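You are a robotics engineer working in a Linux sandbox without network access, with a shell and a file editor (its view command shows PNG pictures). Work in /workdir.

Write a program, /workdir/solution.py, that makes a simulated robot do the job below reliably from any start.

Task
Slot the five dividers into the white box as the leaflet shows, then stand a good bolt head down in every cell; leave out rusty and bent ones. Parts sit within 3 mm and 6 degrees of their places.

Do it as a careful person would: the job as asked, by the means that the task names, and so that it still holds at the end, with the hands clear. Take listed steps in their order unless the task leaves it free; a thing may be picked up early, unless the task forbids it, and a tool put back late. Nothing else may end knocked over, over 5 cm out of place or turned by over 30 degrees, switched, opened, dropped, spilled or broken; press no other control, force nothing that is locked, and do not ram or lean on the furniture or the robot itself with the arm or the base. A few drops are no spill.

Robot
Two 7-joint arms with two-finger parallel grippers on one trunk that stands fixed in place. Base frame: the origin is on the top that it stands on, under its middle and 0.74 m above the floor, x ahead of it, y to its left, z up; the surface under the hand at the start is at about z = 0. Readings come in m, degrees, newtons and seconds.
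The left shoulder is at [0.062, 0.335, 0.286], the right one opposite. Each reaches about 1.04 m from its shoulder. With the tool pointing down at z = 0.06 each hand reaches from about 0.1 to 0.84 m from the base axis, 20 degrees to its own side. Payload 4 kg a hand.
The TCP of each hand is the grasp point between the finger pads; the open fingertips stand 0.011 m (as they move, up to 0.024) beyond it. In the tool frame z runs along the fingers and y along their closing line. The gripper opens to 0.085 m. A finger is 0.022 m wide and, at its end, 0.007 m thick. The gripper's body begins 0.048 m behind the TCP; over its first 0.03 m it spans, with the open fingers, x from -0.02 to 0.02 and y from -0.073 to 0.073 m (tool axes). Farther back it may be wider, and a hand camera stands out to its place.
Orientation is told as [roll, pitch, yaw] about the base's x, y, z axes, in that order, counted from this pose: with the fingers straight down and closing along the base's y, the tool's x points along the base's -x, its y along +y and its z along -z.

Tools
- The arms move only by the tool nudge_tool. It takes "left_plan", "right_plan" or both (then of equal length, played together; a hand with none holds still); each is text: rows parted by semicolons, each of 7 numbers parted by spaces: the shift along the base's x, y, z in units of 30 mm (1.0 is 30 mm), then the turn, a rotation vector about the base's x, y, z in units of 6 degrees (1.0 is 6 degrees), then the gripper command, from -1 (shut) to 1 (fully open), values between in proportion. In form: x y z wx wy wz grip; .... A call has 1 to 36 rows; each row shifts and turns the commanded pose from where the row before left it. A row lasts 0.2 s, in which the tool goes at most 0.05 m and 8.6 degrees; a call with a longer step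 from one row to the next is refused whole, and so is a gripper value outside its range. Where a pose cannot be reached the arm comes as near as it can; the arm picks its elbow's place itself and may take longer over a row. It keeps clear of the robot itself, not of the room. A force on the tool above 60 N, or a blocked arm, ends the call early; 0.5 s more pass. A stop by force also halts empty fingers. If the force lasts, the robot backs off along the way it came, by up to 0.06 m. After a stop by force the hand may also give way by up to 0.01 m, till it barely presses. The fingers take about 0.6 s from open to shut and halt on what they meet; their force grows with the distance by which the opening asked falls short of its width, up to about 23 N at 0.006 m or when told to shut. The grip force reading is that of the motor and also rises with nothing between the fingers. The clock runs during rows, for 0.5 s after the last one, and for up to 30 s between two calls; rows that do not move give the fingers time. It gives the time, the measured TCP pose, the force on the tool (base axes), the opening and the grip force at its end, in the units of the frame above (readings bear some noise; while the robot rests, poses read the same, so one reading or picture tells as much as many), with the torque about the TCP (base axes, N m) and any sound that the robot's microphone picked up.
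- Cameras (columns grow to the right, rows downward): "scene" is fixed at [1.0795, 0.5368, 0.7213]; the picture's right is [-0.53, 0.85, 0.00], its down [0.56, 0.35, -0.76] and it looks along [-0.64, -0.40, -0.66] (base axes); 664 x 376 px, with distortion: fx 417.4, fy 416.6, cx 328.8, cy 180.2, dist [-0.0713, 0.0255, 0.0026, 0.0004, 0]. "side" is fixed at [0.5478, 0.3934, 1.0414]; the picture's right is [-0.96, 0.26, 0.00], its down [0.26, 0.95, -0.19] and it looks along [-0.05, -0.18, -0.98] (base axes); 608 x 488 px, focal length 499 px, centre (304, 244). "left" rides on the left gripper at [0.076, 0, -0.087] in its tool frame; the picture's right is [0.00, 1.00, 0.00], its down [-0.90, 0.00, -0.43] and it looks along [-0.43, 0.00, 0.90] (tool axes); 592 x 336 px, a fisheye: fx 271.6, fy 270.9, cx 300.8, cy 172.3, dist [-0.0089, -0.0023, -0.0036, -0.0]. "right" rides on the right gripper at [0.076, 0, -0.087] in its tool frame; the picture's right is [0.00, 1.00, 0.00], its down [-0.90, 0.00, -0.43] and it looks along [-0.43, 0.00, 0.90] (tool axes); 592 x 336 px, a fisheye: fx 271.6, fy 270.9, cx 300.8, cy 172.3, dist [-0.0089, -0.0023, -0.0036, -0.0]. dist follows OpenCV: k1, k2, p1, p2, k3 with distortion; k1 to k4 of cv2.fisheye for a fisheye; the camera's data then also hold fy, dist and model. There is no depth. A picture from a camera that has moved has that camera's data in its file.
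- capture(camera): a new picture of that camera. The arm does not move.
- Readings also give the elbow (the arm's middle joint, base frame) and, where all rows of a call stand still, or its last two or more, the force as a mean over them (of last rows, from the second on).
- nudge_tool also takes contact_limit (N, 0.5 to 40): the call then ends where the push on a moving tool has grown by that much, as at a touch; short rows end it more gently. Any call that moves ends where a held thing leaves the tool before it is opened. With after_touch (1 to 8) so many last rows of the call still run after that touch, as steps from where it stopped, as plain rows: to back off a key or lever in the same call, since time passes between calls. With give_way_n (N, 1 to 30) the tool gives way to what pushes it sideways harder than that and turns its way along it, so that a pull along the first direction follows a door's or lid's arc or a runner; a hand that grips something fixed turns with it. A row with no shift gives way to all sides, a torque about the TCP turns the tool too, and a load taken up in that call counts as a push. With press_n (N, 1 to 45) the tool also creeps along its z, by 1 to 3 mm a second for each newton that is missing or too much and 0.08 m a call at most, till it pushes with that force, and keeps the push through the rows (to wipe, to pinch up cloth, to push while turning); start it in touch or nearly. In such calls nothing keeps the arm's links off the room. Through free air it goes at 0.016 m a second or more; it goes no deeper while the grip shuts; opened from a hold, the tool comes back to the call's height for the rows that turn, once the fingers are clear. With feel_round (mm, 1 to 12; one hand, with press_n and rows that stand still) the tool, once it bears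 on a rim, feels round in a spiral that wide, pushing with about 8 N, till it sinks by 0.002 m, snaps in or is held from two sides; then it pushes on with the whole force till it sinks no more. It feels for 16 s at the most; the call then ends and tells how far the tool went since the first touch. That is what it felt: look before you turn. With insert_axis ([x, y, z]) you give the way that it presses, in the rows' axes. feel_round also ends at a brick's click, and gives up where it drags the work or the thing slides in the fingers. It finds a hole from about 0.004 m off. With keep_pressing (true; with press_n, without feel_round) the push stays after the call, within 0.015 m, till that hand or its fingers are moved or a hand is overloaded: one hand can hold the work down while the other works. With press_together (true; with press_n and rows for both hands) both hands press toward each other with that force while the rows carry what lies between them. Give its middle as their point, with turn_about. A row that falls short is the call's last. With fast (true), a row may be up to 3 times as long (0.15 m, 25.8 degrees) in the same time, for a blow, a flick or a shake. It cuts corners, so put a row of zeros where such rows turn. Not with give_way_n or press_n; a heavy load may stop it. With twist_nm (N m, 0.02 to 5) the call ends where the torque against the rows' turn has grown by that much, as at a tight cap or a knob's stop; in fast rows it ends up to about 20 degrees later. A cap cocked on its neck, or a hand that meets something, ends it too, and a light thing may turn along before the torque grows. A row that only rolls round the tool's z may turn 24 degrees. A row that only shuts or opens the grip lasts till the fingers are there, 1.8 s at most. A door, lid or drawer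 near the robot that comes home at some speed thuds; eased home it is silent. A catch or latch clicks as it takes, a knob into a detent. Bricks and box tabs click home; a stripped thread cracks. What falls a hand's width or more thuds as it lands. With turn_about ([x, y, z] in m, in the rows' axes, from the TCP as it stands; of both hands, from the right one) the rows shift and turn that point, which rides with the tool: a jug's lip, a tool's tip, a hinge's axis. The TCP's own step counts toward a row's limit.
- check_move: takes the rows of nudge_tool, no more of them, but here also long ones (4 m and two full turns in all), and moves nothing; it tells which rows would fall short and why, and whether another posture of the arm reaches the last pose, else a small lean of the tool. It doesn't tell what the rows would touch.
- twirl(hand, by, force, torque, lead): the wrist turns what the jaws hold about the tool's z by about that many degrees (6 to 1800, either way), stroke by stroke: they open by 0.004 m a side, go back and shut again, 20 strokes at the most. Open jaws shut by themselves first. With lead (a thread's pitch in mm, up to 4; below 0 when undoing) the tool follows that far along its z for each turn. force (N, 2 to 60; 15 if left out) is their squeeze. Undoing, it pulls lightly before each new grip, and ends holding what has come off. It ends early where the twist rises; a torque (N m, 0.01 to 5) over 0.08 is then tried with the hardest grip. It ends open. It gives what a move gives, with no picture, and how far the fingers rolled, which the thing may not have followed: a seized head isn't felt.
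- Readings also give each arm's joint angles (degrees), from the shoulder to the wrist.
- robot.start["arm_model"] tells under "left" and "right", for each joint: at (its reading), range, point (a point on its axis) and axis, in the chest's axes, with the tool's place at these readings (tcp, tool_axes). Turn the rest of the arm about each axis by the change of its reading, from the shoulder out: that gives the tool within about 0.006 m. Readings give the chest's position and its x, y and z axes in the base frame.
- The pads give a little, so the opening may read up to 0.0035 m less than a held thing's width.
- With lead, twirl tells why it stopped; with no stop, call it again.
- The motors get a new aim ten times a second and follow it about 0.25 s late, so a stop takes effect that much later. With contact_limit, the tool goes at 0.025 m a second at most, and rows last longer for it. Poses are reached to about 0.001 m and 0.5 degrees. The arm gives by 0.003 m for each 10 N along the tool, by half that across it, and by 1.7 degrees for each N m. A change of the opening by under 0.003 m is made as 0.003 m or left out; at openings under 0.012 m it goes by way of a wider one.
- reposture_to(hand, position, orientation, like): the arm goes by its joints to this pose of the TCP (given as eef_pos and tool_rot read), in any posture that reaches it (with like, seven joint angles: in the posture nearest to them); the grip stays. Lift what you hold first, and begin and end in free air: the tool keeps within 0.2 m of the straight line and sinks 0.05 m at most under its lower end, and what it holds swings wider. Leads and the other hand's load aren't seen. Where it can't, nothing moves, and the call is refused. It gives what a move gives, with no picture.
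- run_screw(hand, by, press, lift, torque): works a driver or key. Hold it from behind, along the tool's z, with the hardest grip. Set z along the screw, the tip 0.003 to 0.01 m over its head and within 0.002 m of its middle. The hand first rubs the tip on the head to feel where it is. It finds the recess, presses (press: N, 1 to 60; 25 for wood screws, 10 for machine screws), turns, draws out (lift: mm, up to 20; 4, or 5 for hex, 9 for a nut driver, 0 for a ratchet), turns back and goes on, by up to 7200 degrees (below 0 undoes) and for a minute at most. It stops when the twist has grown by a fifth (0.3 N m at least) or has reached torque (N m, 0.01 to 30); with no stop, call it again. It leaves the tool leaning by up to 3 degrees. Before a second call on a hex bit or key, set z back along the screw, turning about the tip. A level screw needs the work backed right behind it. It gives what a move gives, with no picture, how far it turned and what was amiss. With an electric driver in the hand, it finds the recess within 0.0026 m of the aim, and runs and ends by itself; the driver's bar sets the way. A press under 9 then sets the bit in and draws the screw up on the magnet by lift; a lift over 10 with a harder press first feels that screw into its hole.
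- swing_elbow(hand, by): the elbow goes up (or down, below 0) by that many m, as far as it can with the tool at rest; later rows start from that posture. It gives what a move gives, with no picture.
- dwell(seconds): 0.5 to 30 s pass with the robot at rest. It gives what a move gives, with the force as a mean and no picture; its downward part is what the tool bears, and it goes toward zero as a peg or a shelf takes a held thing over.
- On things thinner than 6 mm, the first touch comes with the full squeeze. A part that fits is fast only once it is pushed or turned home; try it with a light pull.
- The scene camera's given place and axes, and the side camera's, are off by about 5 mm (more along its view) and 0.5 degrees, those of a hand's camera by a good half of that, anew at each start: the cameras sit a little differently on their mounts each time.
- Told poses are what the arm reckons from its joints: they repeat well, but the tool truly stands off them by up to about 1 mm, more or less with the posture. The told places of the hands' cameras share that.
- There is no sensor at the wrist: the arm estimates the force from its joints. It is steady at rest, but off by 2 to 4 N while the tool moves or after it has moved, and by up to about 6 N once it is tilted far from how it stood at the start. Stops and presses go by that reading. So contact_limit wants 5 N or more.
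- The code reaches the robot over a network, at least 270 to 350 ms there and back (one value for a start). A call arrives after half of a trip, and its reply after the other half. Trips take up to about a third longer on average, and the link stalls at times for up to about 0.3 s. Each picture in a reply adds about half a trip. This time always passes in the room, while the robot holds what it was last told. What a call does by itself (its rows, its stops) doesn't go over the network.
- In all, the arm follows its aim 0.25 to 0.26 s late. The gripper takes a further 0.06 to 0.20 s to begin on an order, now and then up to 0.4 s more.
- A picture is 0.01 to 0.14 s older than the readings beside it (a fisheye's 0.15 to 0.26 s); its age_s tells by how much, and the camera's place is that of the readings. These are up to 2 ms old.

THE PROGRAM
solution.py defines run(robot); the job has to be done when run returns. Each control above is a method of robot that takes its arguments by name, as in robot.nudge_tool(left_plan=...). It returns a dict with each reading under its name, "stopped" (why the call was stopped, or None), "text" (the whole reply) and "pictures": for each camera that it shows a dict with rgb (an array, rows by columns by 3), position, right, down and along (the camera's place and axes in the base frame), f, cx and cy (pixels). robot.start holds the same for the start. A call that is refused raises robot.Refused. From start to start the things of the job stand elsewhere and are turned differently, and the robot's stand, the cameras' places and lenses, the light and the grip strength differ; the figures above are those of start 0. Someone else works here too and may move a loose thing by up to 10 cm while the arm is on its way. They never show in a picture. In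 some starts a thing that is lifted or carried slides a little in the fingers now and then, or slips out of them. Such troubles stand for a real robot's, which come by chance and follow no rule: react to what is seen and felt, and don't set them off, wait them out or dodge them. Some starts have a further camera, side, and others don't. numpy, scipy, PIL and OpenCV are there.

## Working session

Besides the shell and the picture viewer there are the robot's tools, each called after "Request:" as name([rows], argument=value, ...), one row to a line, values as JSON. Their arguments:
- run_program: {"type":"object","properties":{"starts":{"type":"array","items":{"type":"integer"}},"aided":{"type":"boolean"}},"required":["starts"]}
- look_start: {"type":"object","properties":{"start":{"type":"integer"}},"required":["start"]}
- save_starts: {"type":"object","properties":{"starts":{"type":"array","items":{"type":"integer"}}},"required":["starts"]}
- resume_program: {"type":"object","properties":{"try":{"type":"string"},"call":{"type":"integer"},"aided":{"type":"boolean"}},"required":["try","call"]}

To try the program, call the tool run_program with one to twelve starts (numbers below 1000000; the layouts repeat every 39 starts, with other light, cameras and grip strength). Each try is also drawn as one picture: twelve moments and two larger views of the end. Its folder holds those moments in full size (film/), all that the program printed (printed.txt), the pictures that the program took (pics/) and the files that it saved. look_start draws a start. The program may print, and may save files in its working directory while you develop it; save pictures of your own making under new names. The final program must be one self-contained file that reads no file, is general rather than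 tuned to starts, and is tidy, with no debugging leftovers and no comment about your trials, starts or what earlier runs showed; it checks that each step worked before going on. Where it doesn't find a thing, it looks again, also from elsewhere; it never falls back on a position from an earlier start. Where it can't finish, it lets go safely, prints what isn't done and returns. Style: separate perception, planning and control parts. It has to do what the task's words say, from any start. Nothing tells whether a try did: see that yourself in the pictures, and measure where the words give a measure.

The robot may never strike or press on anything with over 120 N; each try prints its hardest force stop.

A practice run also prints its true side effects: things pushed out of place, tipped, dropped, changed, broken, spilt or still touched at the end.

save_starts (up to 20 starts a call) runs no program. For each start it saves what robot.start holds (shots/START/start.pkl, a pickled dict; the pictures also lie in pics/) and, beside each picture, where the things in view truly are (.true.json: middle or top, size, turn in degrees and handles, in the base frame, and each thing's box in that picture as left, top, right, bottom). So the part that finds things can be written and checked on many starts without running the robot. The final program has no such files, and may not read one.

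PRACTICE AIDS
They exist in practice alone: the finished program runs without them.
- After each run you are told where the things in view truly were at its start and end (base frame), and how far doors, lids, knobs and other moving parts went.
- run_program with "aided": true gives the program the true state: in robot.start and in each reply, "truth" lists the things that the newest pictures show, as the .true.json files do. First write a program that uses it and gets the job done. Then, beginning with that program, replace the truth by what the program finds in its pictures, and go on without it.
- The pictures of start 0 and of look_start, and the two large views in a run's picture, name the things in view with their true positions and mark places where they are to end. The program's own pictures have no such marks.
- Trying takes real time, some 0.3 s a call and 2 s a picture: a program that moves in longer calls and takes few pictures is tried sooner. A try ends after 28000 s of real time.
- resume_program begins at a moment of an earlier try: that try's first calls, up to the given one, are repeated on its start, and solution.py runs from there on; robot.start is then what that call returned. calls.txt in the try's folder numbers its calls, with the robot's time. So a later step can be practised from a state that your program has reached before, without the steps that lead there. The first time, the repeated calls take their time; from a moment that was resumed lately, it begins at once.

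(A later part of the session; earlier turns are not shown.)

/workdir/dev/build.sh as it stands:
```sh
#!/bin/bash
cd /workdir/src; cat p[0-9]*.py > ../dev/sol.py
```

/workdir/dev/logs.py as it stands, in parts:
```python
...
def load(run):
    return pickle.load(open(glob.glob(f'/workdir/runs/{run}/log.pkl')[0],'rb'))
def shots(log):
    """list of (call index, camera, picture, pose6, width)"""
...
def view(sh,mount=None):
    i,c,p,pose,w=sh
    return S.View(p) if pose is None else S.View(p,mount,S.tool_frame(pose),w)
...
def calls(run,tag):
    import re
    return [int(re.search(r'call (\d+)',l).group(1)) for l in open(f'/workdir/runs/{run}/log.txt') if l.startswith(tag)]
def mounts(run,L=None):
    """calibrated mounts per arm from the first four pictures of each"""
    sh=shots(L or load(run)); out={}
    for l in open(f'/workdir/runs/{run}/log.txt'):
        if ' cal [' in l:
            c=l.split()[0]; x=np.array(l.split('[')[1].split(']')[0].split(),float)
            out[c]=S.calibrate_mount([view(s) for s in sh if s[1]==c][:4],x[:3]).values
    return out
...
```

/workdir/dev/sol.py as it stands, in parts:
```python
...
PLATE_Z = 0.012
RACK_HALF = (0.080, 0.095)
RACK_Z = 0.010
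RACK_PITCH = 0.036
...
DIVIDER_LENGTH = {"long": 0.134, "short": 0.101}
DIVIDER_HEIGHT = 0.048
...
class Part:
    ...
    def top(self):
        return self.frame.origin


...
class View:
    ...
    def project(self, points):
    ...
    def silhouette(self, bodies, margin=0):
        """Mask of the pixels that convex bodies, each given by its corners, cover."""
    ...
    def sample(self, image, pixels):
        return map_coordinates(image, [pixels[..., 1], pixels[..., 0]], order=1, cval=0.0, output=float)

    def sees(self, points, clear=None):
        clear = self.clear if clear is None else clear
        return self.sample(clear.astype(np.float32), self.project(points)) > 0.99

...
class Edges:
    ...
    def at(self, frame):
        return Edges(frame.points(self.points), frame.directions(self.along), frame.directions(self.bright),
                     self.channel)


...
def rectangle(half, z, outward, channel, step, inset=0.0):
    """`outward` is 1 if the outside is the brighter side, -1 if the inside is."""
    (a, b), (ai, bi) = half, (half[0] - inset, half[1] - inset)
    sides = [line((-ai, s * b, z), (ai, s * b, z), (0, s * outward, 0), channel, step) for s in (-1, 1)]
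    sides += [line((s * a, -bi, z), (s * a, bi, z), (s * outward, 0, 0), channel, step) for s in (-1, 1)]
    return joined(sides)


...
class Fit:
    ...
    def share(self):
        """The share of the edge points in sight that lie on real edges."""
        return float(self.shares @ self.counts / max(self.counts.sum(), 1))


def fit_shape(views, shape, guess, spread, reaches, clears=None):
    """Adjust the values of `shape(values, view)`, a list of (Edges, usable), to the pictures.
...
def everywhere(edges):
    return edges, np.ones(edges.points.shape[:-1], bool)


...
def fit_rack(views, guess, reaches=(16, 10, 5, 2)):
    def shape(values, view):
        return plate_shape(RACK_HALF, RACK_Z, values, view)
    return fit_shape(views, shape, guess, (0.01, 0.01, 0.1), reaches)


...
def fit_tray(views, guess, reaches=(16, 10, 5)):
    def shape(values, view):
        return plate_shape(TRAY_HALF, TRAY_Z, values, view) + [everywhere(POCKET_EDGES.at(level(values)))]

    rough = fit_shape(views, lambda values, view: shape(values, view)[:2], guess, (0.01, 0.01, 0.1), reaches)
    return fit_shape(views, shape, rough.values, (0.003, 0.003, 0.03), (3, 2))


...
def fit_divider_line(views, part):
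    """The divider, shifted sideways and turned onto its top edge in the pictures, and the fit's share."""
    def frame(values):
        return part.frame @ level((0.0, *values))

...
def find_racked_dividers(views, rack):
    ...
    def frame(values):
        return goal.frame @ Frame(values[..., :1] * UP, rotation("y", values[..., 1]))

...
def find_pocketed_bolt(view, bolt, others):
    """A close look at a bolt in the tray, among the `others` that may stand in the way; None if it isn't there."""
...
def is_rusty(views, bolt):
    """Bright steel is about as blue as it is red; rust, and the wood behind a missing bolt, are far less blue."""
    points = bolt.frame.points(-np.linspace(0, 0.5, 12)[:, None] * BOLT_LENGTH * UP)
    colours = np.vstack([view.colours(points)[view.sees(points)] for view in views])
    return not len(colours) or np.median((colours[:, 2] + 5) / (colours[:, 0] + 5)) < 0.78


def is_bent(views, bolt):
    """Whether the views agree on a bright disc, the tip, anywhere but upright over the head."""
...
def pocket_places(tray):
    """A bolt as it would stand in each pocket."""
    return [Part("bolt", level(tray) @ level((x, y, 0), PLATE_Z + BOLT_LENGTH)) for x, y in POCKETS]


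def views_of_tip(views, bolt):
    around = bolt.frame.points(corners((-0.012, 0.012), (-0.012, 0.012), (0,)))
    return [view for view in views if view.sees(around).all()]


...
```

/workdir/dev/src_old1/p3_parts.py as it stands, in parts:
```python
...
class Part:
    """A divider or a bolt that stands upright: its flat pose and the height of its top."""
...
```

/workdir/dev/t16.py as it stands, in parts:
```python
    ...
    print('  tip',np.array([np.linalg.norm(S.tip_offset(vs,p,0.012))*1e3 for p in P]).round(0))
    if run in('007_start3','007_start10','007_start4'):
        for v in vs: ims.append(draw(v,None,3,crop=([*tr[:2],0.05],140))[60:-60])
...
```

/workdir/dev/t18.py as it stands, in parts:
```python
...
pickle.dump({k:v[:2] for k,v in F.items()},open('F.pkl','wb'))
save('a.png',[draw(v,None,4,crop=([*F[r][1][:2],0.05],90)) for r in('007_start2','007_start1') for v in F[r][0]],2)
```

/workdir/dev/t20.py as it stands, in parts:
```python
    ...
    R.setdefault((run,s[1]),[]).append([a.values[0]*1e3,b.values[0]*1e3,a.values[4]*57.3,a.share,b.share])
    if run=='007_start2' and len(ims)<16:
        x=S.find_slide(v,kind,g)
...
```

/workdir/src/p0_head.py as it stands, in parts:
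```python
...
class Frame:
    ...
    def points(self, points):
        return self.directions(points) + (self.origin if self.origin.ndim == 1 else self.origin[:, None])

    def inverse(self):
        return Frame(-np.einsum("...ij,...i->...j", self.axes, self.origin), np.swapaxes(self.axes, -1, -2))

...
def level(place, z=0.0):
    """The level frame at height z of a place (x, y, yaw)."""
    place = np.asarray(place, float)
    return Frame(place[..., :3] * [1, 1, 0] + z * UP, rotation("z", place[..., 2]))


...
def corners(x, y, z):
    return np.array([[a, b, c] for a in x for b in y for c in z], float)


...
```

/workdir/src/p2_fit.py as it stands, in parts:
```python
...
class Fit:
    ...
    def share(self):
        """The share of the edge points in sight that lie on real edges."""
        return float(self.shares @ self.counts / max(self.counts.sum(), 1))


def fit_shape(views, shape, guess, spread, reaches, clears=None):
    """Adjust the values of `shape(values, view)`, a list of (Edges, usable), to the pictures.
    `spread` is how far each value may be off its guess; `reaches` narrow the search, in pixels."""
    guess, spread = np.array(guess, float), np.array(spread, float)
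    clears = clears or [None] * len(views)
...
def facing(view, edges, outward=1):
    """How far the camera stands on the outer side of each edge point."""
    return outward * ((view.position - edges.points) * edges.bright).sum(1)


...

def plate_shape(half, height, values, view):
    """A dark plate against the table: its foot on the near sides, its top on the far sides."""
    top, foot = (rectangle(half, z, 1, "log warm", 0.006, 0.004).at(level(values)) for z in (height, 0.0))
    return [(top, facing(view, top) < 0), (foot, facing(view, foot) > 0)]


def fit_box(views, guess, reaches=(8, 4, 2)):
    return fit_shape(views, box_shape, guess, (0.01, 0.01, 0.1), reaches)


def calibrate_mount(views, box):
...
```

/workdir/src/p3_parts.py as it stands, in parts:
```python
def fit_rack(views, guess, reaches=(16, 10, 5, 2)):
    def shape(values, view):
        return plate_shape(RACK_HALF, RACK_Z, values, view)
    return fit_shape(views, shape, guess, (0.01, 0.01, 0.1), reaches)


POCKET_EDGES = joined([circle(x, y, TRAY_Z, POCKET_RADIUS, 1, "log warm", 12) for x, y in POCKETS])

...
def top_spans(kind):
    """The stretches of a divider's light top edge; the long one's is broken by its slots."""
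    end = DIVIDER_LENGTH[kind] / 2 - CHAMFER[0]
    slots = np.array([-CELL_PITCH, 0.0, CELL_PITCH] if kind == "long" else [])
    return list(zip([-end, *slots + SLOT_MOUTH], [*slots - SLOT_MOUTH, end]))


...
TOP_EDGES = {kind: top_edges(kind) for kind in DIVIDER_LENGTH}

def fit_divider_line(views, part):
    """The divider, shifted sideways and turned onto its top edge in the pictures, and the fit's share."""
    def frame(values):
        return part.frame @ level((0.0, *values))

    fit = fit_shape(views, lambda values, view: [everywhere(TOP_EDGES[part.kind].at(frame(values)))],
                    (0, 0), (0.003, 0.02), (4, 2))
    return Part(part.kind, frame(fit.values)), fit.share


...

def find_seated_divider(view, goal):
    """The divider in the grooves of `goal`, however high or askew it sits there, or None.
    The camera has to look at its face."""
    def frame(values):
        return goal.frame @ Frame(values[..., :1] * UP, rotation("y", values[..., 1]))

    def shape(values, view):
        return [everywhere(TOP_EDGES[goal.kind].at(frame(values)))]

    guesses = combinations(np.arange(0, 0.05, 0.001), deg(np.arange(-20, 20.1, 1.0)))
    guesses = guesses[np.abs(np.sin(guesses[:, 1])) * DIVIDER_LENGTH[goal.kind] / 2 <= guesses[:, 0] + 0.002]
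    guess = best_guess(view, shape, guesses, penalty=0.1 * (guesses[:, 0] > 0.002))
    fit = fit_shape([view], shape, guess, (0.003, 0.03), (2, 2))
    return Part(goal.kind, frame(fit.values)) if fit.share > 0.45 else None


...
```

```bash
cd /workdir/dev; cat > t22.py <<'E'
from logs import *
import re,time
np.set_printoptions(precision=2,suppress=True,linewidth=200)
M3=np.array([1e3,1e3,57.3])
for run in ['007_start1','007_start2','007_start3','007_start4','007_start10','007_start11']:
    L=load(run); sh={s[0]:s for s in shots(L)}; M=mounts(run,L)
    txt=open(f'/workdir/runs/{run}/log.txt').read().split('\n')
    get=lambda tag:np.array([l for l in txt if l.startswith(tag)][0].split('[')[1].split(']')[0].split(),float)
    rack=get('rack'); tray=get('tray')
    seen=calls(run,' seen')
    V=lambda i:view(sh[i],M[sh[i][1]][3:])
    ids=sorted(sh); k=ids.index(seen[0]); vs=[V(i) for i in ids[k-2:k]]
    fit=S.fit_rack(vs,rack); rack=fit.values; parts=S.find_racked_dividers(vs,rack)
    print(run,'rack',round(fit.share,2),[p.kind for p in parts])
    for i in seen[:5]:
        v=V(i); f=S.fit_rack([v],rack,(6,3,2)); p=min(parts,key=lambda p:np.linalg.norm(p.top[:2]-v.tool.origin[:2]))
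        q,s=S.fit_divider_line([v],p); rel=p.frame.inverse()@q.frame
        wrong=[S.fit_rack([v],rack+d,(6,3,2)).share for d in ([.03,0,0],[0,.03,0],[.02,.02,0],[-.05,.01,0.1],[0.01,0.08,0])]
        print('  ',round(f.share,2),f.counts,(f.values-rack)*M3,'line',round(s,2),round(rel.origin[1]*1e3,2),round(np.degrees(rel.yaw),2),np.array(wrong))
    k=ids.index(seen[5]); vs=[V(i) for i in ids[k-2:k]]
    fit=S.fit_tray(vs,tray); tray=fit.values
    P=S.pocket_places(tray)
    print('  tray',round(fit.share,2),[S.fit_tray(vs,tray+d).share.__round__(2) for d in ([.03,0,0],[0,.046,0],[.02,.02,0],[-.05,.01,0.1],[0.01,0.08,0])],
      ''.join(str(len(S.views_of_tip(vs,b))) for b in P),''.join('-' if not S.views_of_tip(vs,b) else 'r' if S.is_rusty(S.views_of_tip(vs,b),b) else 'b' if S.is_bent(S.views_of_tip(vs,b),b) else 'g' for b in P))
    out=[]; t=time.time()
    for i in seen[5:]:
        v=V(i); p=min(P,key=lambda p:np.linalg.norm(p.top[:2]-v.tool.origin[:2])); P.remove(p)
        b=S.find_pocketed_bolt(v,p,P)
        out.append(None if b is None else (p.frame.inverse()@b.frame))
    print('  ',' '.join('None' if o is None else f'({o.origin[0]*1e3:.1f},{o.origin[1]*1e3:.1f},{np.degrees(o.yaw):.0f},{np.degrees(np.arccos(o.axes[2,2])):.1f})' for o in out),round(time.time()-t,1))
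    print('  ',[l.split('] ')[1].split()[0] for l in txt if l.startswith(' seen [')])
E
python t22.py
```

```text
007_start1 rack 0.85 ['short', 'short', 'short', 'long', 'long']
   0.69 [94  0] [-0.09  0.33  0.03] line 0.4 -0.21 0.17 [0.38 0.13 0.2  0.07 0.14]
   0.73 [97  0] [-0.26  1.03  0.02] line 0.55 -0.13 0.04 [0.65 0.23 0.23 0.13 0.16]
   0.84 [97  0] [ 0.33 -1.05  0.03] line 0.8 -0.86 0.39 [0.47 0.15 0.14 0.02 0.08]
   0.86 [94  0] [-0.02 -0.28  0.12] line 0.68 -0.61 -0.08 [0.44 0.41 0.16 0.03 0.1 ]
   0.96 [93  0] [-0.27  0.35  0.09] line 0.98 0.17 0.21 [0.48 0.4  0.15 0.   0.11]
  tray 0.59 [0.12, 0.23, 0.12, 0.11, 0.19] 222222222222222 gggrggggrgbgggg
   (0.4,0.2,-13,0.0) (0.6,0.0,19,0.1) (0.5,0.1,-12,0.1) (0.6,0.2,10,0.1) (0.5,-0.1,-24,0.1) (0.5,0.1,-11,0.1) (0.3,0.0,-17,0.1) (0.5,-0.1,-19,0.1) (0.3,-0.1,-10,0.1) (0.8,-0.3,0,0.0) (0.5,-0.3,-17,0.0) (0.3,-0.0,12,0.1) 0.4
   ['-12.9356', '18.5013', '-11.7217', '9.9982', '-24.0835', '-11.2203', '-17.4724', '-19.2724', '-10.3804', '0.0229', '-17.1354', '12.0173']
007_start2 rack 0.77 ['long', 'long', 'short', 'short', 'short']
   0.77 [79  0] [ 0.11 -0.18 -0.05] line 0.7 -0.71 0.05 [0.24 0.61 0.31 0.35 0.06]
   0.69 [84  0] [0.29 0.04 0.29] line 1.0 -0.0 0.01 [0.28 0.53 0.14 0.25 0.  ]
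   0.81 [86  0] [0.37 0.34 0.08] line 0.73 0.13 -0.2 [0.4  0.52 0.16 0.29 0.06]
   0.95 [82  0] [0.15 0.07 0.15] line 1.0 0.67 0.03 [0.43 0.49 0.16 0.34 0.  ]
   0.89 [97  0] [ 0.27 -0.08  0.12] line 1.0 0.65 -0.1 [0.4  0.55 0.15 0.4  0.01]
  tray 0.72 [0.29, 0.13, 0.12, 0.22, 0.11] 111111221221212 ggggbgrggggrgbg
   (-0.2,-0.7,-13,0.1) (-0.2,-0.6,-11,0.1) (-0.6,-0.5,19,0.1) (-0.5,-0.5,10,0.1) (-0.6,-0.8,-25,0.1) (-0.4,-0.5,-11,0.1) (-0.3,-0.6,-18,0.1) (-0.4,1.2,-11,0.3) (-0.3,1.3,-19,0.3) (-0.4,1.5,0,0.2) (0.0,1.2,13,0.2) 0.4
   ['-12.8638', '-11.1824', '17.8652', '9.9614', '-24.3276', '-10.555', '-17.7122', '-10.5911', '-19.2256', '0.3055', '12.7291']
007_start3 rack 0.68 ['long', 'long', 'short', 'short', 'short']
   0.67 [84  0] [ 0.42 -0.56  0.04] line 0.95 -0.56 -0.09 [0.2  0.61 0.2  0.16 0.17]
   0.69 [83  0] [0.17 0.25 0.17] line 1.0 0.07 0.11 [0.3  0.49 0.14 0.29 0.03]
   0.67 [92  0] [0.93 0.02 0.33] line 1.0 0.34 0.19 [0.2  0.44 0.14 0.12 0.01]
   0.78 [94  0] [0.76 0.   0.11] line 0.98 -0.14 0.22 [0.42 0.33 0.14 0.24 0.  ]
   0.87 [97  0] [1.16 0.12 0.16] line 1.0 0.49 0.1 [0.4  0.34 0.14 0.42 0.  ]
  tray 0.7 [0.29, 0.16, 0.12, 0.1, 0.13] 111111221221222 ggggbgrggggrggb
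   (-0.1,-0.9,-13,0.0) (-0.2,-0.6,18,0.0) (-0.2,-0.2,10,0.1) (-0.4,-0.7,-25,0.1) (-0.3,-0.6,-11,0.1) (-0.2,-0.7,-17,0.1) (0.2,0.4,-10,0.2) (-0.3,-0.4,-19,0.1) (0.3,0.6,1,0.1) (0.3,0.6,12,0.2) 0.3
   ['-12.5917', '18.2399', '9.8571', '-24.615', '-10.6818', '-17.3756', '-9.8223', '-18.8719', '1.8746', '12.3269']
007_start4 rack 0.78 ['short', 'short', 'short', 'long', 'long']
   0.68 [82  0] [ 0.29  0.22 -0.  ] line 0.88 -0.09 0.12 [0.28 0.49 0.14 0.18 0.21]
   0.67 [81  0] [0.42 0.31 0.2 ] line 0.95 -0.36 0.04 [0.16 0.62 0.2  0.29 0.24]
   0.8 [85  0] [0.87 0.09 0.37] line 0.93 -1.06 -0.26 [0.44 0.39 0.15 0.15 0.35]
   0.95 [84  0] [0.83 0.53 0.12] line 0.93 -0.88 0.08 [0.42 0.46 0.02 0.18 0.26]
   0.92 [87  0] [0.91 0.4  0.15] line 1.0 -0.59 0.18 [0.44 0.5  0.15 0.1  0.18]
  tray 0.65 [0.27, 0.13, 0.12, 0.24, 0.12] 111111221221222 ggggbgrggggrggg
   (0.2,-0.4,-13,0.1) (0.1,-0.3,-11,0.1) (0.2,-0.3,18,0.1) (0.1,-0.2,10,0.0) (0.4,-0.3,-25,0.1) (0.1,-0.2,-10,0.0) (0.0,-0.4,-17,0.1) (0.1,0.3,-10,0.2) (-0.2,0.4,-19,0.2) (0.1,0.1,0,0.1) (-0.2,0.5,-17,0.2) 0.4
   ['-12.4418', '-10.7314', '18.1403', '9.9447', '-24.434', '-10.1403', '-17.2775', '-10.1993', '-19.0816', '0.3587', '-17.5524']
007_start10 rack 0.82 ['short', 'short', 'short', 'long', 'long']
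   0.71 [95  0] [ 0.27  0.28 -0.03] line 0.7 0.19 -0.27 [0.17 0.15 0.26 0.27 0.17]
   0.74 [96  0] [ 0.34  0.52 -0.11] line 0.78 0.61 0.09 [0.22 0.18 0.24 0.07 0.09]
   0.9 [97  0] [ 0.28  0.54 -0.07] line 1.0 -0.11 0.14 [0.17 0.19 0.42 0.07 0.07]
   0.97 [93  0] [-0.04  0.61 -0.05] line 1.0 0.38 -0.08 [0.14 0.14 0.42 0.   0.04]
   0.95 [94  0] [ 0.32  0.45 -0.24] line 0.66 0.8 -0.08 [0.15 0.15 0.41 0.01 0.  ]
  tray 0.69 [0.1, 0.07, 0.26, 0.09, 0.11] 221221222111111 gggrggggrgbgggg
   (0.5,-0.8,-13,0.2) (0.1,0.5,19,0.1) (0.6,-0.6,-11,0.1) (1.1,-0.6,10,0.2) (0.7,-0.2,-25,0.2) (1.0,-0.1,-11,0.1) (1.2,-0.2,-18,0.2) 0.2
   ['-12.6875', '18.0329', '-10.8442', '9.6899', '-24.6634', '-10.991', '-17.6855']
007_start11 rack 0.76 ['short', 'short', 'short', 'long', 'long']
   0.67 [96  0] [ 0.02 -0.1   0.05] line 1.0 0.23 0.05 [0.13 0.18 0.46 0.21 0.32]
   0.65 [98  0] [ 0.2  -0.33  0.17] line 0.97 -0.11 -0.05 [0.17 0.26 0.6  0.33 0.27]
   0.75 [99  0] [ 0.51 -0.61 -0.09] line 1.0 -0.21 0.1 [0.14 0.22 0.4  0.36 0.18]
   0.72 [96  0] [ 0.3  -1.03  0.53] line 0.82 0.04 0.03 [0.14 0.24 0.39 0.17 0.27]
   0.81 [94  0] [ 0.05 -0.42  0.08] line 0.82 0.38 -0.0 [0.14 0.17 0.4  0.12 0.31]
  tray 0.67 [0.13, 0.07, 0.14, 0.06, 0.1] 111211221221222 gggrggggrgbgggg
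   (0.2,-0.5,-13,0.2) (0.1,-0.5,18,0.2) (0.2,-0.5,-11,0.0) (-0.1,-0.1,9,0.0) (0.5,-0.5,-25,0.2) (0.2,-0.5,-11,0.1) (0.2,-0.3,-18,0.2) (0.1,-0.6,-19,0.1) (0.1,-0.7,-11,0.2) (0.2,-0.3,2,0.1) (0.2,-0.5,-17,0.2) (0.1,-0.3,12,0.0) 0.4
   ['-12.9019', '18.0355', '-11.402', '9.5062', '-23.7452', '-10.7626', '-17.8971', '-18.6366', '-10.6594', '2.6425', '-17.0014', '12.0669']
```

```bash
cd /workdir/src; python - <<'E'
s=open('p2_fit.py').read()
a=s.index('def plate_shape'); b=s.index('def fit_box')
s=s[:a]+'''def plate_shape(half, height, values, view):
    """A dark plate against the table: its foot on the near sides, its top on the far sides.
    The sides along x and those along y count apart."""
    sides = rectangle(half, 0.0, 1, "log warm", 0.006, 0.004)
    edges = sides.at(level(values))
    edges.points[:, 2] = height * (facing(view, edges) < 0)
    return [(edges, sides.along[:, axis] > 0.5) for axis in (0, 1)]


'''+s[b:]
s=s.replace('''        return float(self.shares @ self.counts / max(self.counts.sum(), 1))
''','''        return float(self.shares @ self.counts / max(self.counts.sum(), 1))

    @property
    def weakest(self):
        """The same for the weakest group of edges."""
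        return float(min(self.shares[self.counts >= 8], default=0.0))
''')
open('p2_fit.py','w').write(s)
E
cd ../dev; ./build.sh; cat > t23.py <<'E'
from logs import *
import re,time
np.set_printoptions(precision=2,suppress=True,linewidth=200)
M3=np.array([1e3,1e3,57.3])
for run in ['007_start1','007_start2','007_start3','007_start4','007_start10','007_start11']:
    L=load(run); sh={s[0]:s for s in shots(L)}; M=mounts(run,L)
    txt=open(f'/workdir/runs/{run}/log.txt').read().split('\n')
    get=lambda tag:np.array([l for l in txt if l.startswith(tag)][0].split('[')[1].split(']')[0].split(),float)
    rack=get('rack'); tray=get('tray')
    seen=calls(run,' seen')
    V=lambda i:view(sh[i],M[sh[i][1]][3:])
    ids=sorted(sh); k=ids.index(seen[0]); vs=[V(i) for i in ids[k-2:k]]
    fit=S.fit_rack(vs,rack); rack=fit.values
    print(run,'rack',fit.shares)
    for i in seen[:5]:
        v=V(i); f=S.fit_rack([v],rack,(6,3,2))
        wrong=[S.fit_rack([v],rack+d,(6,3,2)).weakest for d in ([.03,0,0],[0,.03,0],[.02,.02,0],[-.05,.01,0.1],[0.01,0.08,0])]
        print('  ',f.shares,f.counts,np.array(wrong))
    k=ids.index(seen[5]); vs=[V(i) for i in ids[k-2:k]]
    fit=S.fit_tray(vs,tray); tray=fit.values
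    print('  tray',fit.shares,fit.counts,[S.fit_tray(vs,tray+d).weakest.__round__(2) for d in ([.03,0,0],[0,.046,0],[.02,.02,0],[-.05,.01,0.1],[0.01,0.08,0])])
    box=M[sh[seen[0]][1]][:3]
    print('  box',np.array([S.fit_box([V(i)],box,(6,3,2)).weakest for i in calls(run,' box')]))
    print('  after',np.array([S.fit_box([V(ids[ids.index(i)+1])],box,(6,3,2)).weakest for i in calls(run,' box')]))
E
python t23.py
```

```text
007_start1 rack [0.78 0.9 ]
   [0.57 0.82] [49 45] [0.07 0.02 0.04 0.02 0.  ]
   [0.52 0.92] [46 51] [0.46 0.04 0.07 0.04 0.03]
   [1.   0.69] [46 51] [0.3  0.04 0.   0.   0.  ]
   [1.   0.72] [48 46] [0.28 0.07 0.02 0.02 0.03]
   [0.96 0.95] [50 43] [0.28 0.06 0.   0.   0.03]
  tray [0.44 0.45 0.7 ] [152 100 360] [0.07, 0.06, 0.11, 0.07, 0.1]
  box [1.   1.   1.   1.   1.   0.96 0.79 0.93 0.95 0.95 0.93 0.95 0.93 0.93 0.96 0.95]
  after [1.   1.   1.   1.   1.   0.9  1.   1.   0.95 0.99 1.   0.97 0.97 1.   0.93 0.97]
007_start2 rack [0.59 0.92]
   [0.57 1.  ] [42 37] [0.06 0.46 0.05 0.09 0.  ]
   [0.57 0.84] [47 37] [0.06 0.3  0.   0.15 0.  ]
   [0.78 0.86] [50 36] [0.12 0.29 0.   0.21 0.  ]
   [1.   0.89] [46 36] [0.04 0.29 0.   0.26 0.  ]
   [1.   0.78] [46 51] [0.07 0.3  0.   0.38 0.  ]
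  tray [0.49 0.73 0.81] [142  56 348] [0.17, 0.09, 0.08, 0.01, 0.06]
  box [0.99 1.   1.   1.   1.   0.93 0.93 0.94 0.93 0.93 0.95 0.96 0.96 0.94 0.93 0.96]
  after [1.   1.   1.   1.   1.   1.   1.   1.   1.   1.   1.   1.   0.97 1.   1.   0.96]
007_start3 rack [0.61 0.73]
   [0.45 0.9 ] [44 40] [0.04 0.46 0.06 0.14 0.07]
   [0.53 0.89] [47 36] [0.02 0.3  0.02 0.21 0.  ]
   [0.62 0.74] [50 42] [0.04 0.28 0.   0.08 0.  ]
   [1.   0.54] [48 46] [0.1  0.28 0.   0.16 0.  ]
   [1.   0.75] [46 51] [0.07 0.27 0.   0.39 0.  ]
  tray [0.47 0.65 0.81] [143  80 346] [0.18, 0.07, 0.06, 0.06, 0.07]
  box [1.   1.   1.   1.   1.   0.86 0.93 0.94 0.92 0.93 0.95 0.93 0.93 0.95 0.93]
  after [1.   1.   1.   1.   1.   0.95 1.   1.   1.   1.   1.   1.   1.   0.99 1.  ]
007_start4 rack [0.66 0.86]
   [0.57 0.83] [46 36] [0.02 0.3  0.02 0.18 0.  ]
   [0.38 0.97] [42 39] [0.02 0.46 0.02 0.17 0.  ]
   [1.   0.59] [44 41] [0.13 0.31 0.02 0.14 0.31]
   [1.   0.89] [47 37] [0.04 0.28 0.   0.16 0.  ]
   [1.   0.81] [50 37] [0.08 0.29 0.   0.09 0.02]
  tray [0.42 0.57 0.77] [152  79 341] [0.12, 0.08, 0.07, 0.12, 0.06]
  box [1.   0.99 1.   1.   1.   0.93 0.93 0.96 0.93 0.94 0.96 0.93 0.93 0.97 0.93 0.93]
  after [1.   1.   1.   1.   1.   1.   0.96 0.99 1.   0.97 0.99 1.   1.   1.   1.   1.  ]
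007_start10 rack [0.68 0.93]
   [0.53 0.89] [49 46] [0.02 0.02 0.04 0.03 0.1 ]
   [0.49 0.96] [45 51] [0.05 0.06 0.05 0.   0.07]
   [1.  0.8] [46 51] [0.06 0.05 0.04 0.   0.06]
   [1.   0.93] [48 45] [0.   0.   0.02 0.   0.  ]
   [1.   0.89] [50 44] [0.   0.02 0.08 0.   0.  ]
  tray [0.5  0.73 0.77] [129  75 302] [0.07, 0.03, 0.07, 0.05, 0.07]
  box [1.   1.   1.   1.   1.   0.93 0.9  0.96 0.93 0.95 0.96 0.93]
  after [1.   1.   1.   1.   1.   1.   0.97 1.   1.   0.97 1.   1.  ]
007_start11 rack [0.61 0.88]
   [0.6  0.74] [50 46] [0.04 0.   0.23 0.11 0.12]
   [0.52 0.77] [46 52] [0.02 0.   0.42 0.29 0.16]
   [0.87 0.63] [47 52] [0.   0.08 0.33 0.29 0.05]
   [0.98 0.45] [49 47] [0.   0.14 0.3  0.08 0.19]
   [1.   0.59] [50 44] [0.   0.   0.28 0.08 0.24]
  tray [0.39 0.71 0.79] [152  77 347] [0.12, 0.06, 0.08, 0.04, 0.07]
  box [1.   1.   1.   1.   1.   0.93 0.93 0.96 0.93 0.92 0.94 0.93 0.94 0.94 0.93 0.93 0.94]
  after [1.   1.   1.   1.   1.   1.   0.96 0.99 1.   0.97 1.   1.   0.96 0.98 1.   0.97 0.94]
```

```bash
cd /workdir/src; python - <<'E'
s=open('p3_parts.py').read()
a=s.index('def fit_rack'); b=s.index('POCKET_EDGES =')
s=s[:a]+'''def fit_rack(views, guess, reaches=(16, 10, 5)):
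    def shape(values, view):
        return plate_shape(RACK_HALF, RACK_Z, values, view)

    rough = fit_shape(views, shape, guess, (0.01, 0.01, 0.1), reaches)
    half = DIVIDER_LENGTH["long"] / 2
    dividers = [level(rough.values).points(corners((-half, half), (y,), (PLATE_Z, PLATE_Z + DIVIDER_HEIGHT)))
                for y in RACK_PITCH * np.arange(-2, 3)]
    return fit_shape(views, shape, rough.values, (0.003, 0.003, 0.03), (3, 2),
                     [view.clear & ~view.silhouette(dividers, 3) for view in views])


'''+s[b:]
open('p3_parts.py','w').write(s)
E
cd ../dev; ./build.sh; python t23.py | grep -v -e box -e after -e tray
```

```text
007_start1 rack [0.98 0.93]
   [0.96 0.82] [25 38] [0.14 0.   0.   0.   0.  ]
   [0.86 1.  ] [22 39] [0.87 0.04 0.03 0.   0.06]
   [1.   0.57] [22 37] [0. 0. 0. 0. 0.]
   [1.   0.65] [24 37] [0.   0.07 0.   0.02 0.  ]
   [1.   0.94] [ 6 36] [0.54 0.05 0.   0.   0.  ]
007_start2 rack [1.   0.94]
   [0.94 1.  ] [18 35] [0.08 0.88 0.06 0.03 0.  ]
   [1.   0.83] [23 35] [0.05 0.65 0.   0.12 0.  ]
   [1.   0.88] [20 34] [0.1  0.58 0.   0.14 0.  ]
   [1.   0.88] [22 34] [0.03 0.   0.   0.17 0.  ]
   [1.   0.73] [22 37] [0.02 0.   0.   0.12 0.  ]
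007_start3 rack [0.96 0.78]
   [0.75 0.92] [20 37] [0.05 0.82 0.03 0.12 0.06]
   [0.91 0.89] [23 35] [0.02 0.65 0.   0.23 0.  ]
   [1.   0.77] [10 35] [0.04 0.54 0.   0.11 0.  ]
   [1.   0.51] [24 37] [0.07 0.   0.   0.14 0.  ]
   [1.   0.78] [22 37] [0.02 0.   0.   0.17 0.  ]
007_start4 rack [0.97 0.89]
   [1.   0.85] [22 34] [0.   0.65 0.02 0.19 0.  ]
   [0.47 1.  ] [17 35] [0.05 0.85 0.   0.04 0.  ]
   [1.   0.65] [20 37] [0.1  0.   0.   0.   0.36]
   [1.   0.89] [23 35] [0.03 0.   0.   0.14 0.  ]
   [1.   0.86] [15 35] [0.05 0.58 0.   0.14 0.  ]
007_start10 rack [1.   0.98]
   [0.92 0.92] [25 37] [0.02 0.   0.05 0.03 0.05]
   [0.76 1.  ] [21 38] [0.03 0.   0.05 0.   0.  ]
   [1.   0.78] [22 37] [0.   0.03 0.05 0.   0.09]
   [1.   0.92] [24 37] [0.   0.   0.02 0.   0.  ]
   [1.   0.89] [10 36] [0.   0.   0.08 0.   0.  ]
007_start11 rack [0.98 0.93]
   [1.   0.76] [26 37] [0.07 0.   0.48 0.11 0.12]
   [0.77 0.8 ] [22 40] [0.   0.   0.76 0.12 0.2 ]
   [1.   0.71] [23 38] [0.   0.   0.   0.31 0.06]
   [1.   0.59] [25 37] [0.   0.04 0.   0.2  0.22]
   [1.   0.58] [ 4 36] [0.   0.   0.54 0.19 0.26]
```

```bash
cd /workdir/src; python - <<'E'
s=open('p3_parts.py').read()
a=s.index('def fit_rack'); b=s.index('POCKET_EDGES =')
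s=s[:a]+'''def fit_rack(views, guess, reaches=(16, 10, 5, 2)):
    def shape(values, view):
        return plate_shape(RACK_HALF, RACK_Z, values, view)
    return fit_shape(views, shape, guess, (0.01, 0.01, 0.1), reaches)


'''+s[b:]
a=s.index('def fit_divider_line'); b=s.index('def find_seated_divider')
s=s[:a]+'''def fit_divider_line(views, slot):
    """The frame `slot`, shifted sideways and turned onto a divider's top edge in the pictures."""
    def shape(values, view):
        return [everywhere(TOP_EDGES["short"].at(slot @ level((0.0, *values))))]
    return slot @ level((0.0, *fit_shape(views, shape, (0, 0), (0.003, 0.02), (4, 2)).values))


def ridge_profile(views, frame, xs):
    """Whether a light, thin top edge shows at each x along a frame's x axis: above 0 if so, 0 if it is hidden."""
    total, count = 0.0, 1e-6
    for view in views:
        left, middle, right = (frame.points(np.c_[xs, np.full((len(xs), 2), (y, 0))]) for y in (-0.003, 0, 0.003))
        light = [view.sample(view.channels["log warm"], view.project(p)) for p in (left, middle, right)]
        ridge = np.mean([np.tanh(np.maximum(light[1] - light[k], 0) / 25) for k in (0, 2)], 0) - 0.35
        total, count = total + ridge * view.sees(middle), count + view.sees(middle)
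    return total / count


def match_divider(views, frame, kinds):
    """Which kind of divider stands along a frame's x axis and how far along it, or None."""
    xs = np.arange(-0.11, 0.11, 0.0005)
    ridge = ridge_profile(views, frame, xs)
    merit, kind, shift = max(
        (sum(ridge[(xs > a + shift) & (xs < b + shift)].sum() for a, b in top_spans(kind)), kind, shift)
        for kind in kinds for shift in np.arange(-0.03, 0.0301, 0.0005))
    global MERIT; MERIT=merit
    return (kind, shift) if merit > 12 * len(views) else None


def find_racked_dividers(views, rack):
    found = []
    for y in RACK_PITCH * np.arange(-2, 3):
        frame = fit_divider_line(views, level(rack) @ level((0, y, 0), PLATE_Z + DIVIDER_HEIGHT))
        if match := match_divider(views, frame, DIVIDER_LENGTH):
            found.append(Part(match[0], frame @ level((match[1], 0, 0))))
    return found


def find_racked_divider(view, divider):
    """A close look along a divider in the rack; None if it isn't there."""
    frame = fit_divider_line([view], divider.frame)
    match = match_divider([view], frame, [divider.kind])
    return Part(divider.kind, frame) if match and abs(match[1]) < 0.008 else None


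'''+s[b:]
open('p3_parts.py','w').write(s)
E
cd ../dev; ./build.sh; cat > t24.py <<'E'
from logs import *
np.set_printoptions(precision=2,suppress=True,linewidth=200)
for run in ['007_start1','007_start2','007_start3','007_start4','007_start10','007_start11']:
    L=load(run); sh={s[0]:s for s in shots(L)}; M=mounts(run,L)
    txt=open(f'/workdir/runs/{run}/log.txt').read().split('\n')
    get=lambda tag:np.array([l for l in txt if l.startswith(tag)][0].split('[')[1].split(']')[0].split(),float)
    rack=get('rack'); seen=calls(run,' seen')
    V=lambda i:view(sh[i],M[sh[i][1]][3:])
    ids=sorted(sh); k=ids.index(seen[0]); vs=[V(i) for i in ids[k-2:k]]
    rack=S.fit_rack(vs,rack).values; parts=S.find_racked_dividers(vs,rack)
    print(run,[p.kind for p in parts],[ (S.match_divider(vs,p.frame,S.DIVIDER_LENGTH),round(S.MERIT))[1] for p in parts]); gone=[]
    for i in seen[:5]:
        v=V(i); p=min(parts,key=lambda p:np.linalg.norm(p.top[:2]-v.tool.origin[:2]))
        fr=S.fit_divider_line([v],p.frame); m=S.match_divider([v],fr,[p.kind]); me=S.MERIT
        wrong=[S.find_racked_divider(v,S.Part(p.kind,p.frame@S.level(d))) is not None for d in ([.03,0,0],[-.03,0,0],[.015,0,0],[-.015,0,0],[0,.01,0],[0,.018,0],[0,0.005,0.2])]
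        e=[]
        for g in gone: S.find_racked_divider(v,g); e.append(round(S.MERIT))
        gone.append(p)
        print('  ',m and (m[0],round(m[1]*1e3,1)),round(me),np.array(wrong,int),e)
E
python t24.py
```

```text
007_start1 ['short', 'short', 'short', 'long', 'long'] [114, 123, 124, 125, 83]
   ('long', np.float64(16.0)) 105 [0 0 0 0 0 0 0] []
   ('long', np.float64(5.0)) 103 [0 0 0 0 0 0 0] [7]
   ('short', np.float64(4.0)) 124 [0 0 0 0 0 0 0] [-2, -57]
   ('short', np.float64(3.0)) 124 [0 0 0 0 0 0 0] [-38, -40, -13]
   ('short', np.float64(3.5)) 124 [0 0 0 0 0 0 0] [1, 15, 14, 14]
007_start2 ['long', 'long', 'short', 'short', 'short'] [123, 130, 119, 113, 77]
   ('long', np.float64(1.0)) 114 [0 0 0 0 0 0 0] []
   ('long', np.float64(1.0)) 124 [0 0 0 0 0 0 0] [22]
   ('short', np.float64(3.0)) 122 [0 0 0 0 0 0 0] [-30, -8]
   ('short', np.float64(1.5)) 124 [0 0 0 0 0 0 0] [13, -30, -4]
   ('short', np.float64(3.5)) 123 [0 0 0 0 0 0 0] [-59, 1, -32, -9]
007_start3 ['long', 'long', 'short', 'short', 'short'] [124, 128, 122, 120, 79]
   ('long', np.float64(1.0)) 117 [0 0 0 0 0 0 0] []
   ('long', np.float64(0.5)) 126 [0 0 0 0 0 0 0] [-8]
   ('short', np.float64(4.0)) 122 [0 0 0 0 0 0 0] [-40, -6]
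   ('short', np.float64(2.0)) 124 [0 0 0 0 0 0 0] [-40, -38, -7]
   ('short', np.float64(3.5)) 124 [0 0 0 0 0 0 0] [-56, -46, -36, -8]
007_start4 ['short', 'short', 'short', 'long', 'long'] [90, 117, 123, 128, 110]
   ('long', np.float64(-1.0)) 108 [0 0 0 0 0 0 0] []
   ('long', np.float64(-3.0)) 119 [0 0 0 0 0 0 0] [5]
   ('short', np.float64(-4.0)) 124 [0 0 0 0 0 0 0] [4, -49]
   ('short', np.float64(-2.5)) 124 [0 0 0 0 0 0 0] [-29, 11, 23]
   ('short', np.float64(-4.5)) 122 [0 0 0 0 0 0 0] [-7, -33, -34, 9]
007_start10 ['short', 'short', 'short', 'long', 'long'] [122, 124, 124, 123, 72]
   ('long', np.float64(5.0)) 105 [0 0 0 0 0 0 0] []
   ('long', np.float64(5.0)) 103 [0 0 0 0 0 0 0] [8]
   ('short', np.float64(6.5)) 124 [0 0 0 0 0 0 0] [0, -58]
   ('short', np.float64(7.0)) 123 [0 0 1 0 0 0 0] [-35, 15, -12]
   ('short', np.float64(4.0)) 123 [0 0 0 0 0 0 0] [2, -37, 17, 10]
007_start11 ['short', 'short', 'short', 'long', 'long'] [119, 123, 123, 126, 68]
   ('long', np.float64(-0.5)) 127 [0 0 0 0 0 0 0] []
   ('long', np.float64(-1.0)) 120 [0 0 0 0 0 0 0] [7]
   ('short', np.float64(-5.0)) 123 [0 0 0 0 0 0 0] [-1, -61]
   ('short', np.float64(-4.0)) 124 [0 0 0 0 0 0 0] [-37, 6, -23]
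   ('short', np.float64(-6.5)) 121 [0 0 0 0 0 0 0] [-13, 7, 10, 7]
```

```bash
cd /workdir/src; python - <<'E'
s=open('p3_parts.py').read()
a=s.index('def match_divider'); b=s.index('def find_seated_divider')
s=s[:a]+'''SHIFTS = np.linspace(-0.03, 0.03, 121)


def divider_merits(views, frame, kind):
    """For each of SHIFTS along a frame's x axis, how much of a divider's top edge shows there, in metres."""
    step = 0.0005
    xs = np.arange(-0.11, 0.11, step)
    covered = np.any([(xs > a + SHIFTS[:, None]) & (xs < b + SHIFTS[:, None]) for a, b in top_spans(kind)], 0)
    return step * covered @ ridge_profile(views, frame, xs)


def find_racked_dividers(views, rack):
    found = []
    for y in RACK_PITCH * np.arange(-2, 3):
        frame = fit_divider_line(views, level(rack) @ level((0, y, 0), PLATE_Z + DIVIDER_HEIGHT))
        merit, shift, kind = max((merit, shift, kind) for kind in DIVIDER_LENGTH
                                 for merit, shift in zip(divider_merits(views, frame, kind), SHIFTS))
        if merit > 0.02:
            found.append(Part(kind, frame @ level((shift, 0, 0))))
    return found


def find_racked_divider(view, divider):
    """A close look along a divider in the rack; None if it isn't there."""
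    frame = fit_divider_line([view], divider.frame)
    merits = divider_merits([view], frame, divider.kind)
    return Part(divider.kind, frame) if np.interp(0, SHIFTS, merits) > max(0.02, 0.75 * merits.max()) else None


'''+s[b:]
open('p3_parts.py','w').write(s)
E
cd ../dev; ./build.sh; python - <<'E'
s=open('t24.py').read()
s=s.replace(",[ (S.match_divider(vs,p.frame,S.DIVIDER_LENGTH),round(S.MERIT))[1] for p in parts]","")
s=s.replace("m=S.match_divider([v],fr,[p.kind]); me=S.MERIT","m=S.divider_merits([v],fr,p.kind)*1e3")
s=s.replace("S.find_racked_divider(v,g); e.append(round(S.MERIT))","e.append(S.find_racked_divider(v,g) is not None)")
s=s.replace("m and (m[0],round(m[1]*1e3,1)),round(me)","round(m[60]),round(m[60]/m.max(),2)")
open('t24.py','w').write(s)
E
python t24.py
```

```text
007_start1 ['short', 'short', 'short', 'long', 'long']
   48 0.91 [1 0 1 1 0 0 0] []
   48 0.93 [1 0 1 0 0 0 0] [False]
   62 1.0 [0 0 1 1 0 0 0] [False, False]
   62 0.99 [0 0 1 1 0 0 0] [False, False, False]
   61 0.99 [0 0 1 1 0 0 0] [False, False, False, False]
007_start2 ['long', 'long', 'short', 'short', 'short']
   57 0.99 [0 0 1 0 0 0 0] []
   61 0.99 [0 0 0 0 0 0 0] [False]
   61 1.0 [0 0 1 1 0 0 0] [False, False]
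   62 1.0 [0 0 1 1 0 0 0] [False, False, False]
   61 0.98 [0 0 1 1 0 0 0] [False, False, False, False]
007_start3 ['long', 'long', 'short', 'short', 'short']
   58 1.0 [0 0 1 0 0 0 0] []
   63 0.99 [0 0 0 0 0 0 0] [False]
   61 1.0 [0 0 1 1 0 0 0] [False, False]
   62 1.0 [0 0 1 1 0 0 0] [False, False, False]
   62 1.0 [0 0 1 1 0 0 0] [False, False, False, False]
007_start4 ['short', 'short', 'short', 'long', 'long']
   53 0.98 [0 0 0 0 0 0 0] []
   57 0.96 [0 0 0 1 0 0 0] [False]
   62 1.0 [0 0 1 1 0 0 0] [False, False]
   62 1.0 [0 0 1 1 0 0 0] [False, False, False]
   60 1.0 [0 0 1 1 0 0 0] [False, False, False, False]
007_start10 ['short', 'short', 'short', 'long', 'long']
   48 0.92 [1 0 1 0 0 0 0] []
   47 0.91 [1 0 1 0 0 0 0] [False]
   60 0.98 [0 0 1 0 0 0 0] [False, False]
   60 0.98 [0 0 1 1 0 0 0] [False, False, False]
   60 0.97 [0 0 1 0 0 0 0] [False, False, False, False]
007_start11 ['short', 'short', 'short', 'long', 'long']
   64 1.0 [0 0 0 0 0 0 0] []
   59 0.99 [1 0 1 1 0 0 0] [False]
   61 0.99 [0 0 1 1 0 0 0] [False, False]
   62 0.99 [0 0 1 1 0 0 0] [False, False, False]
   60 0.99 [0 0 1 1 0 0 0] [False, False, False, False]
```

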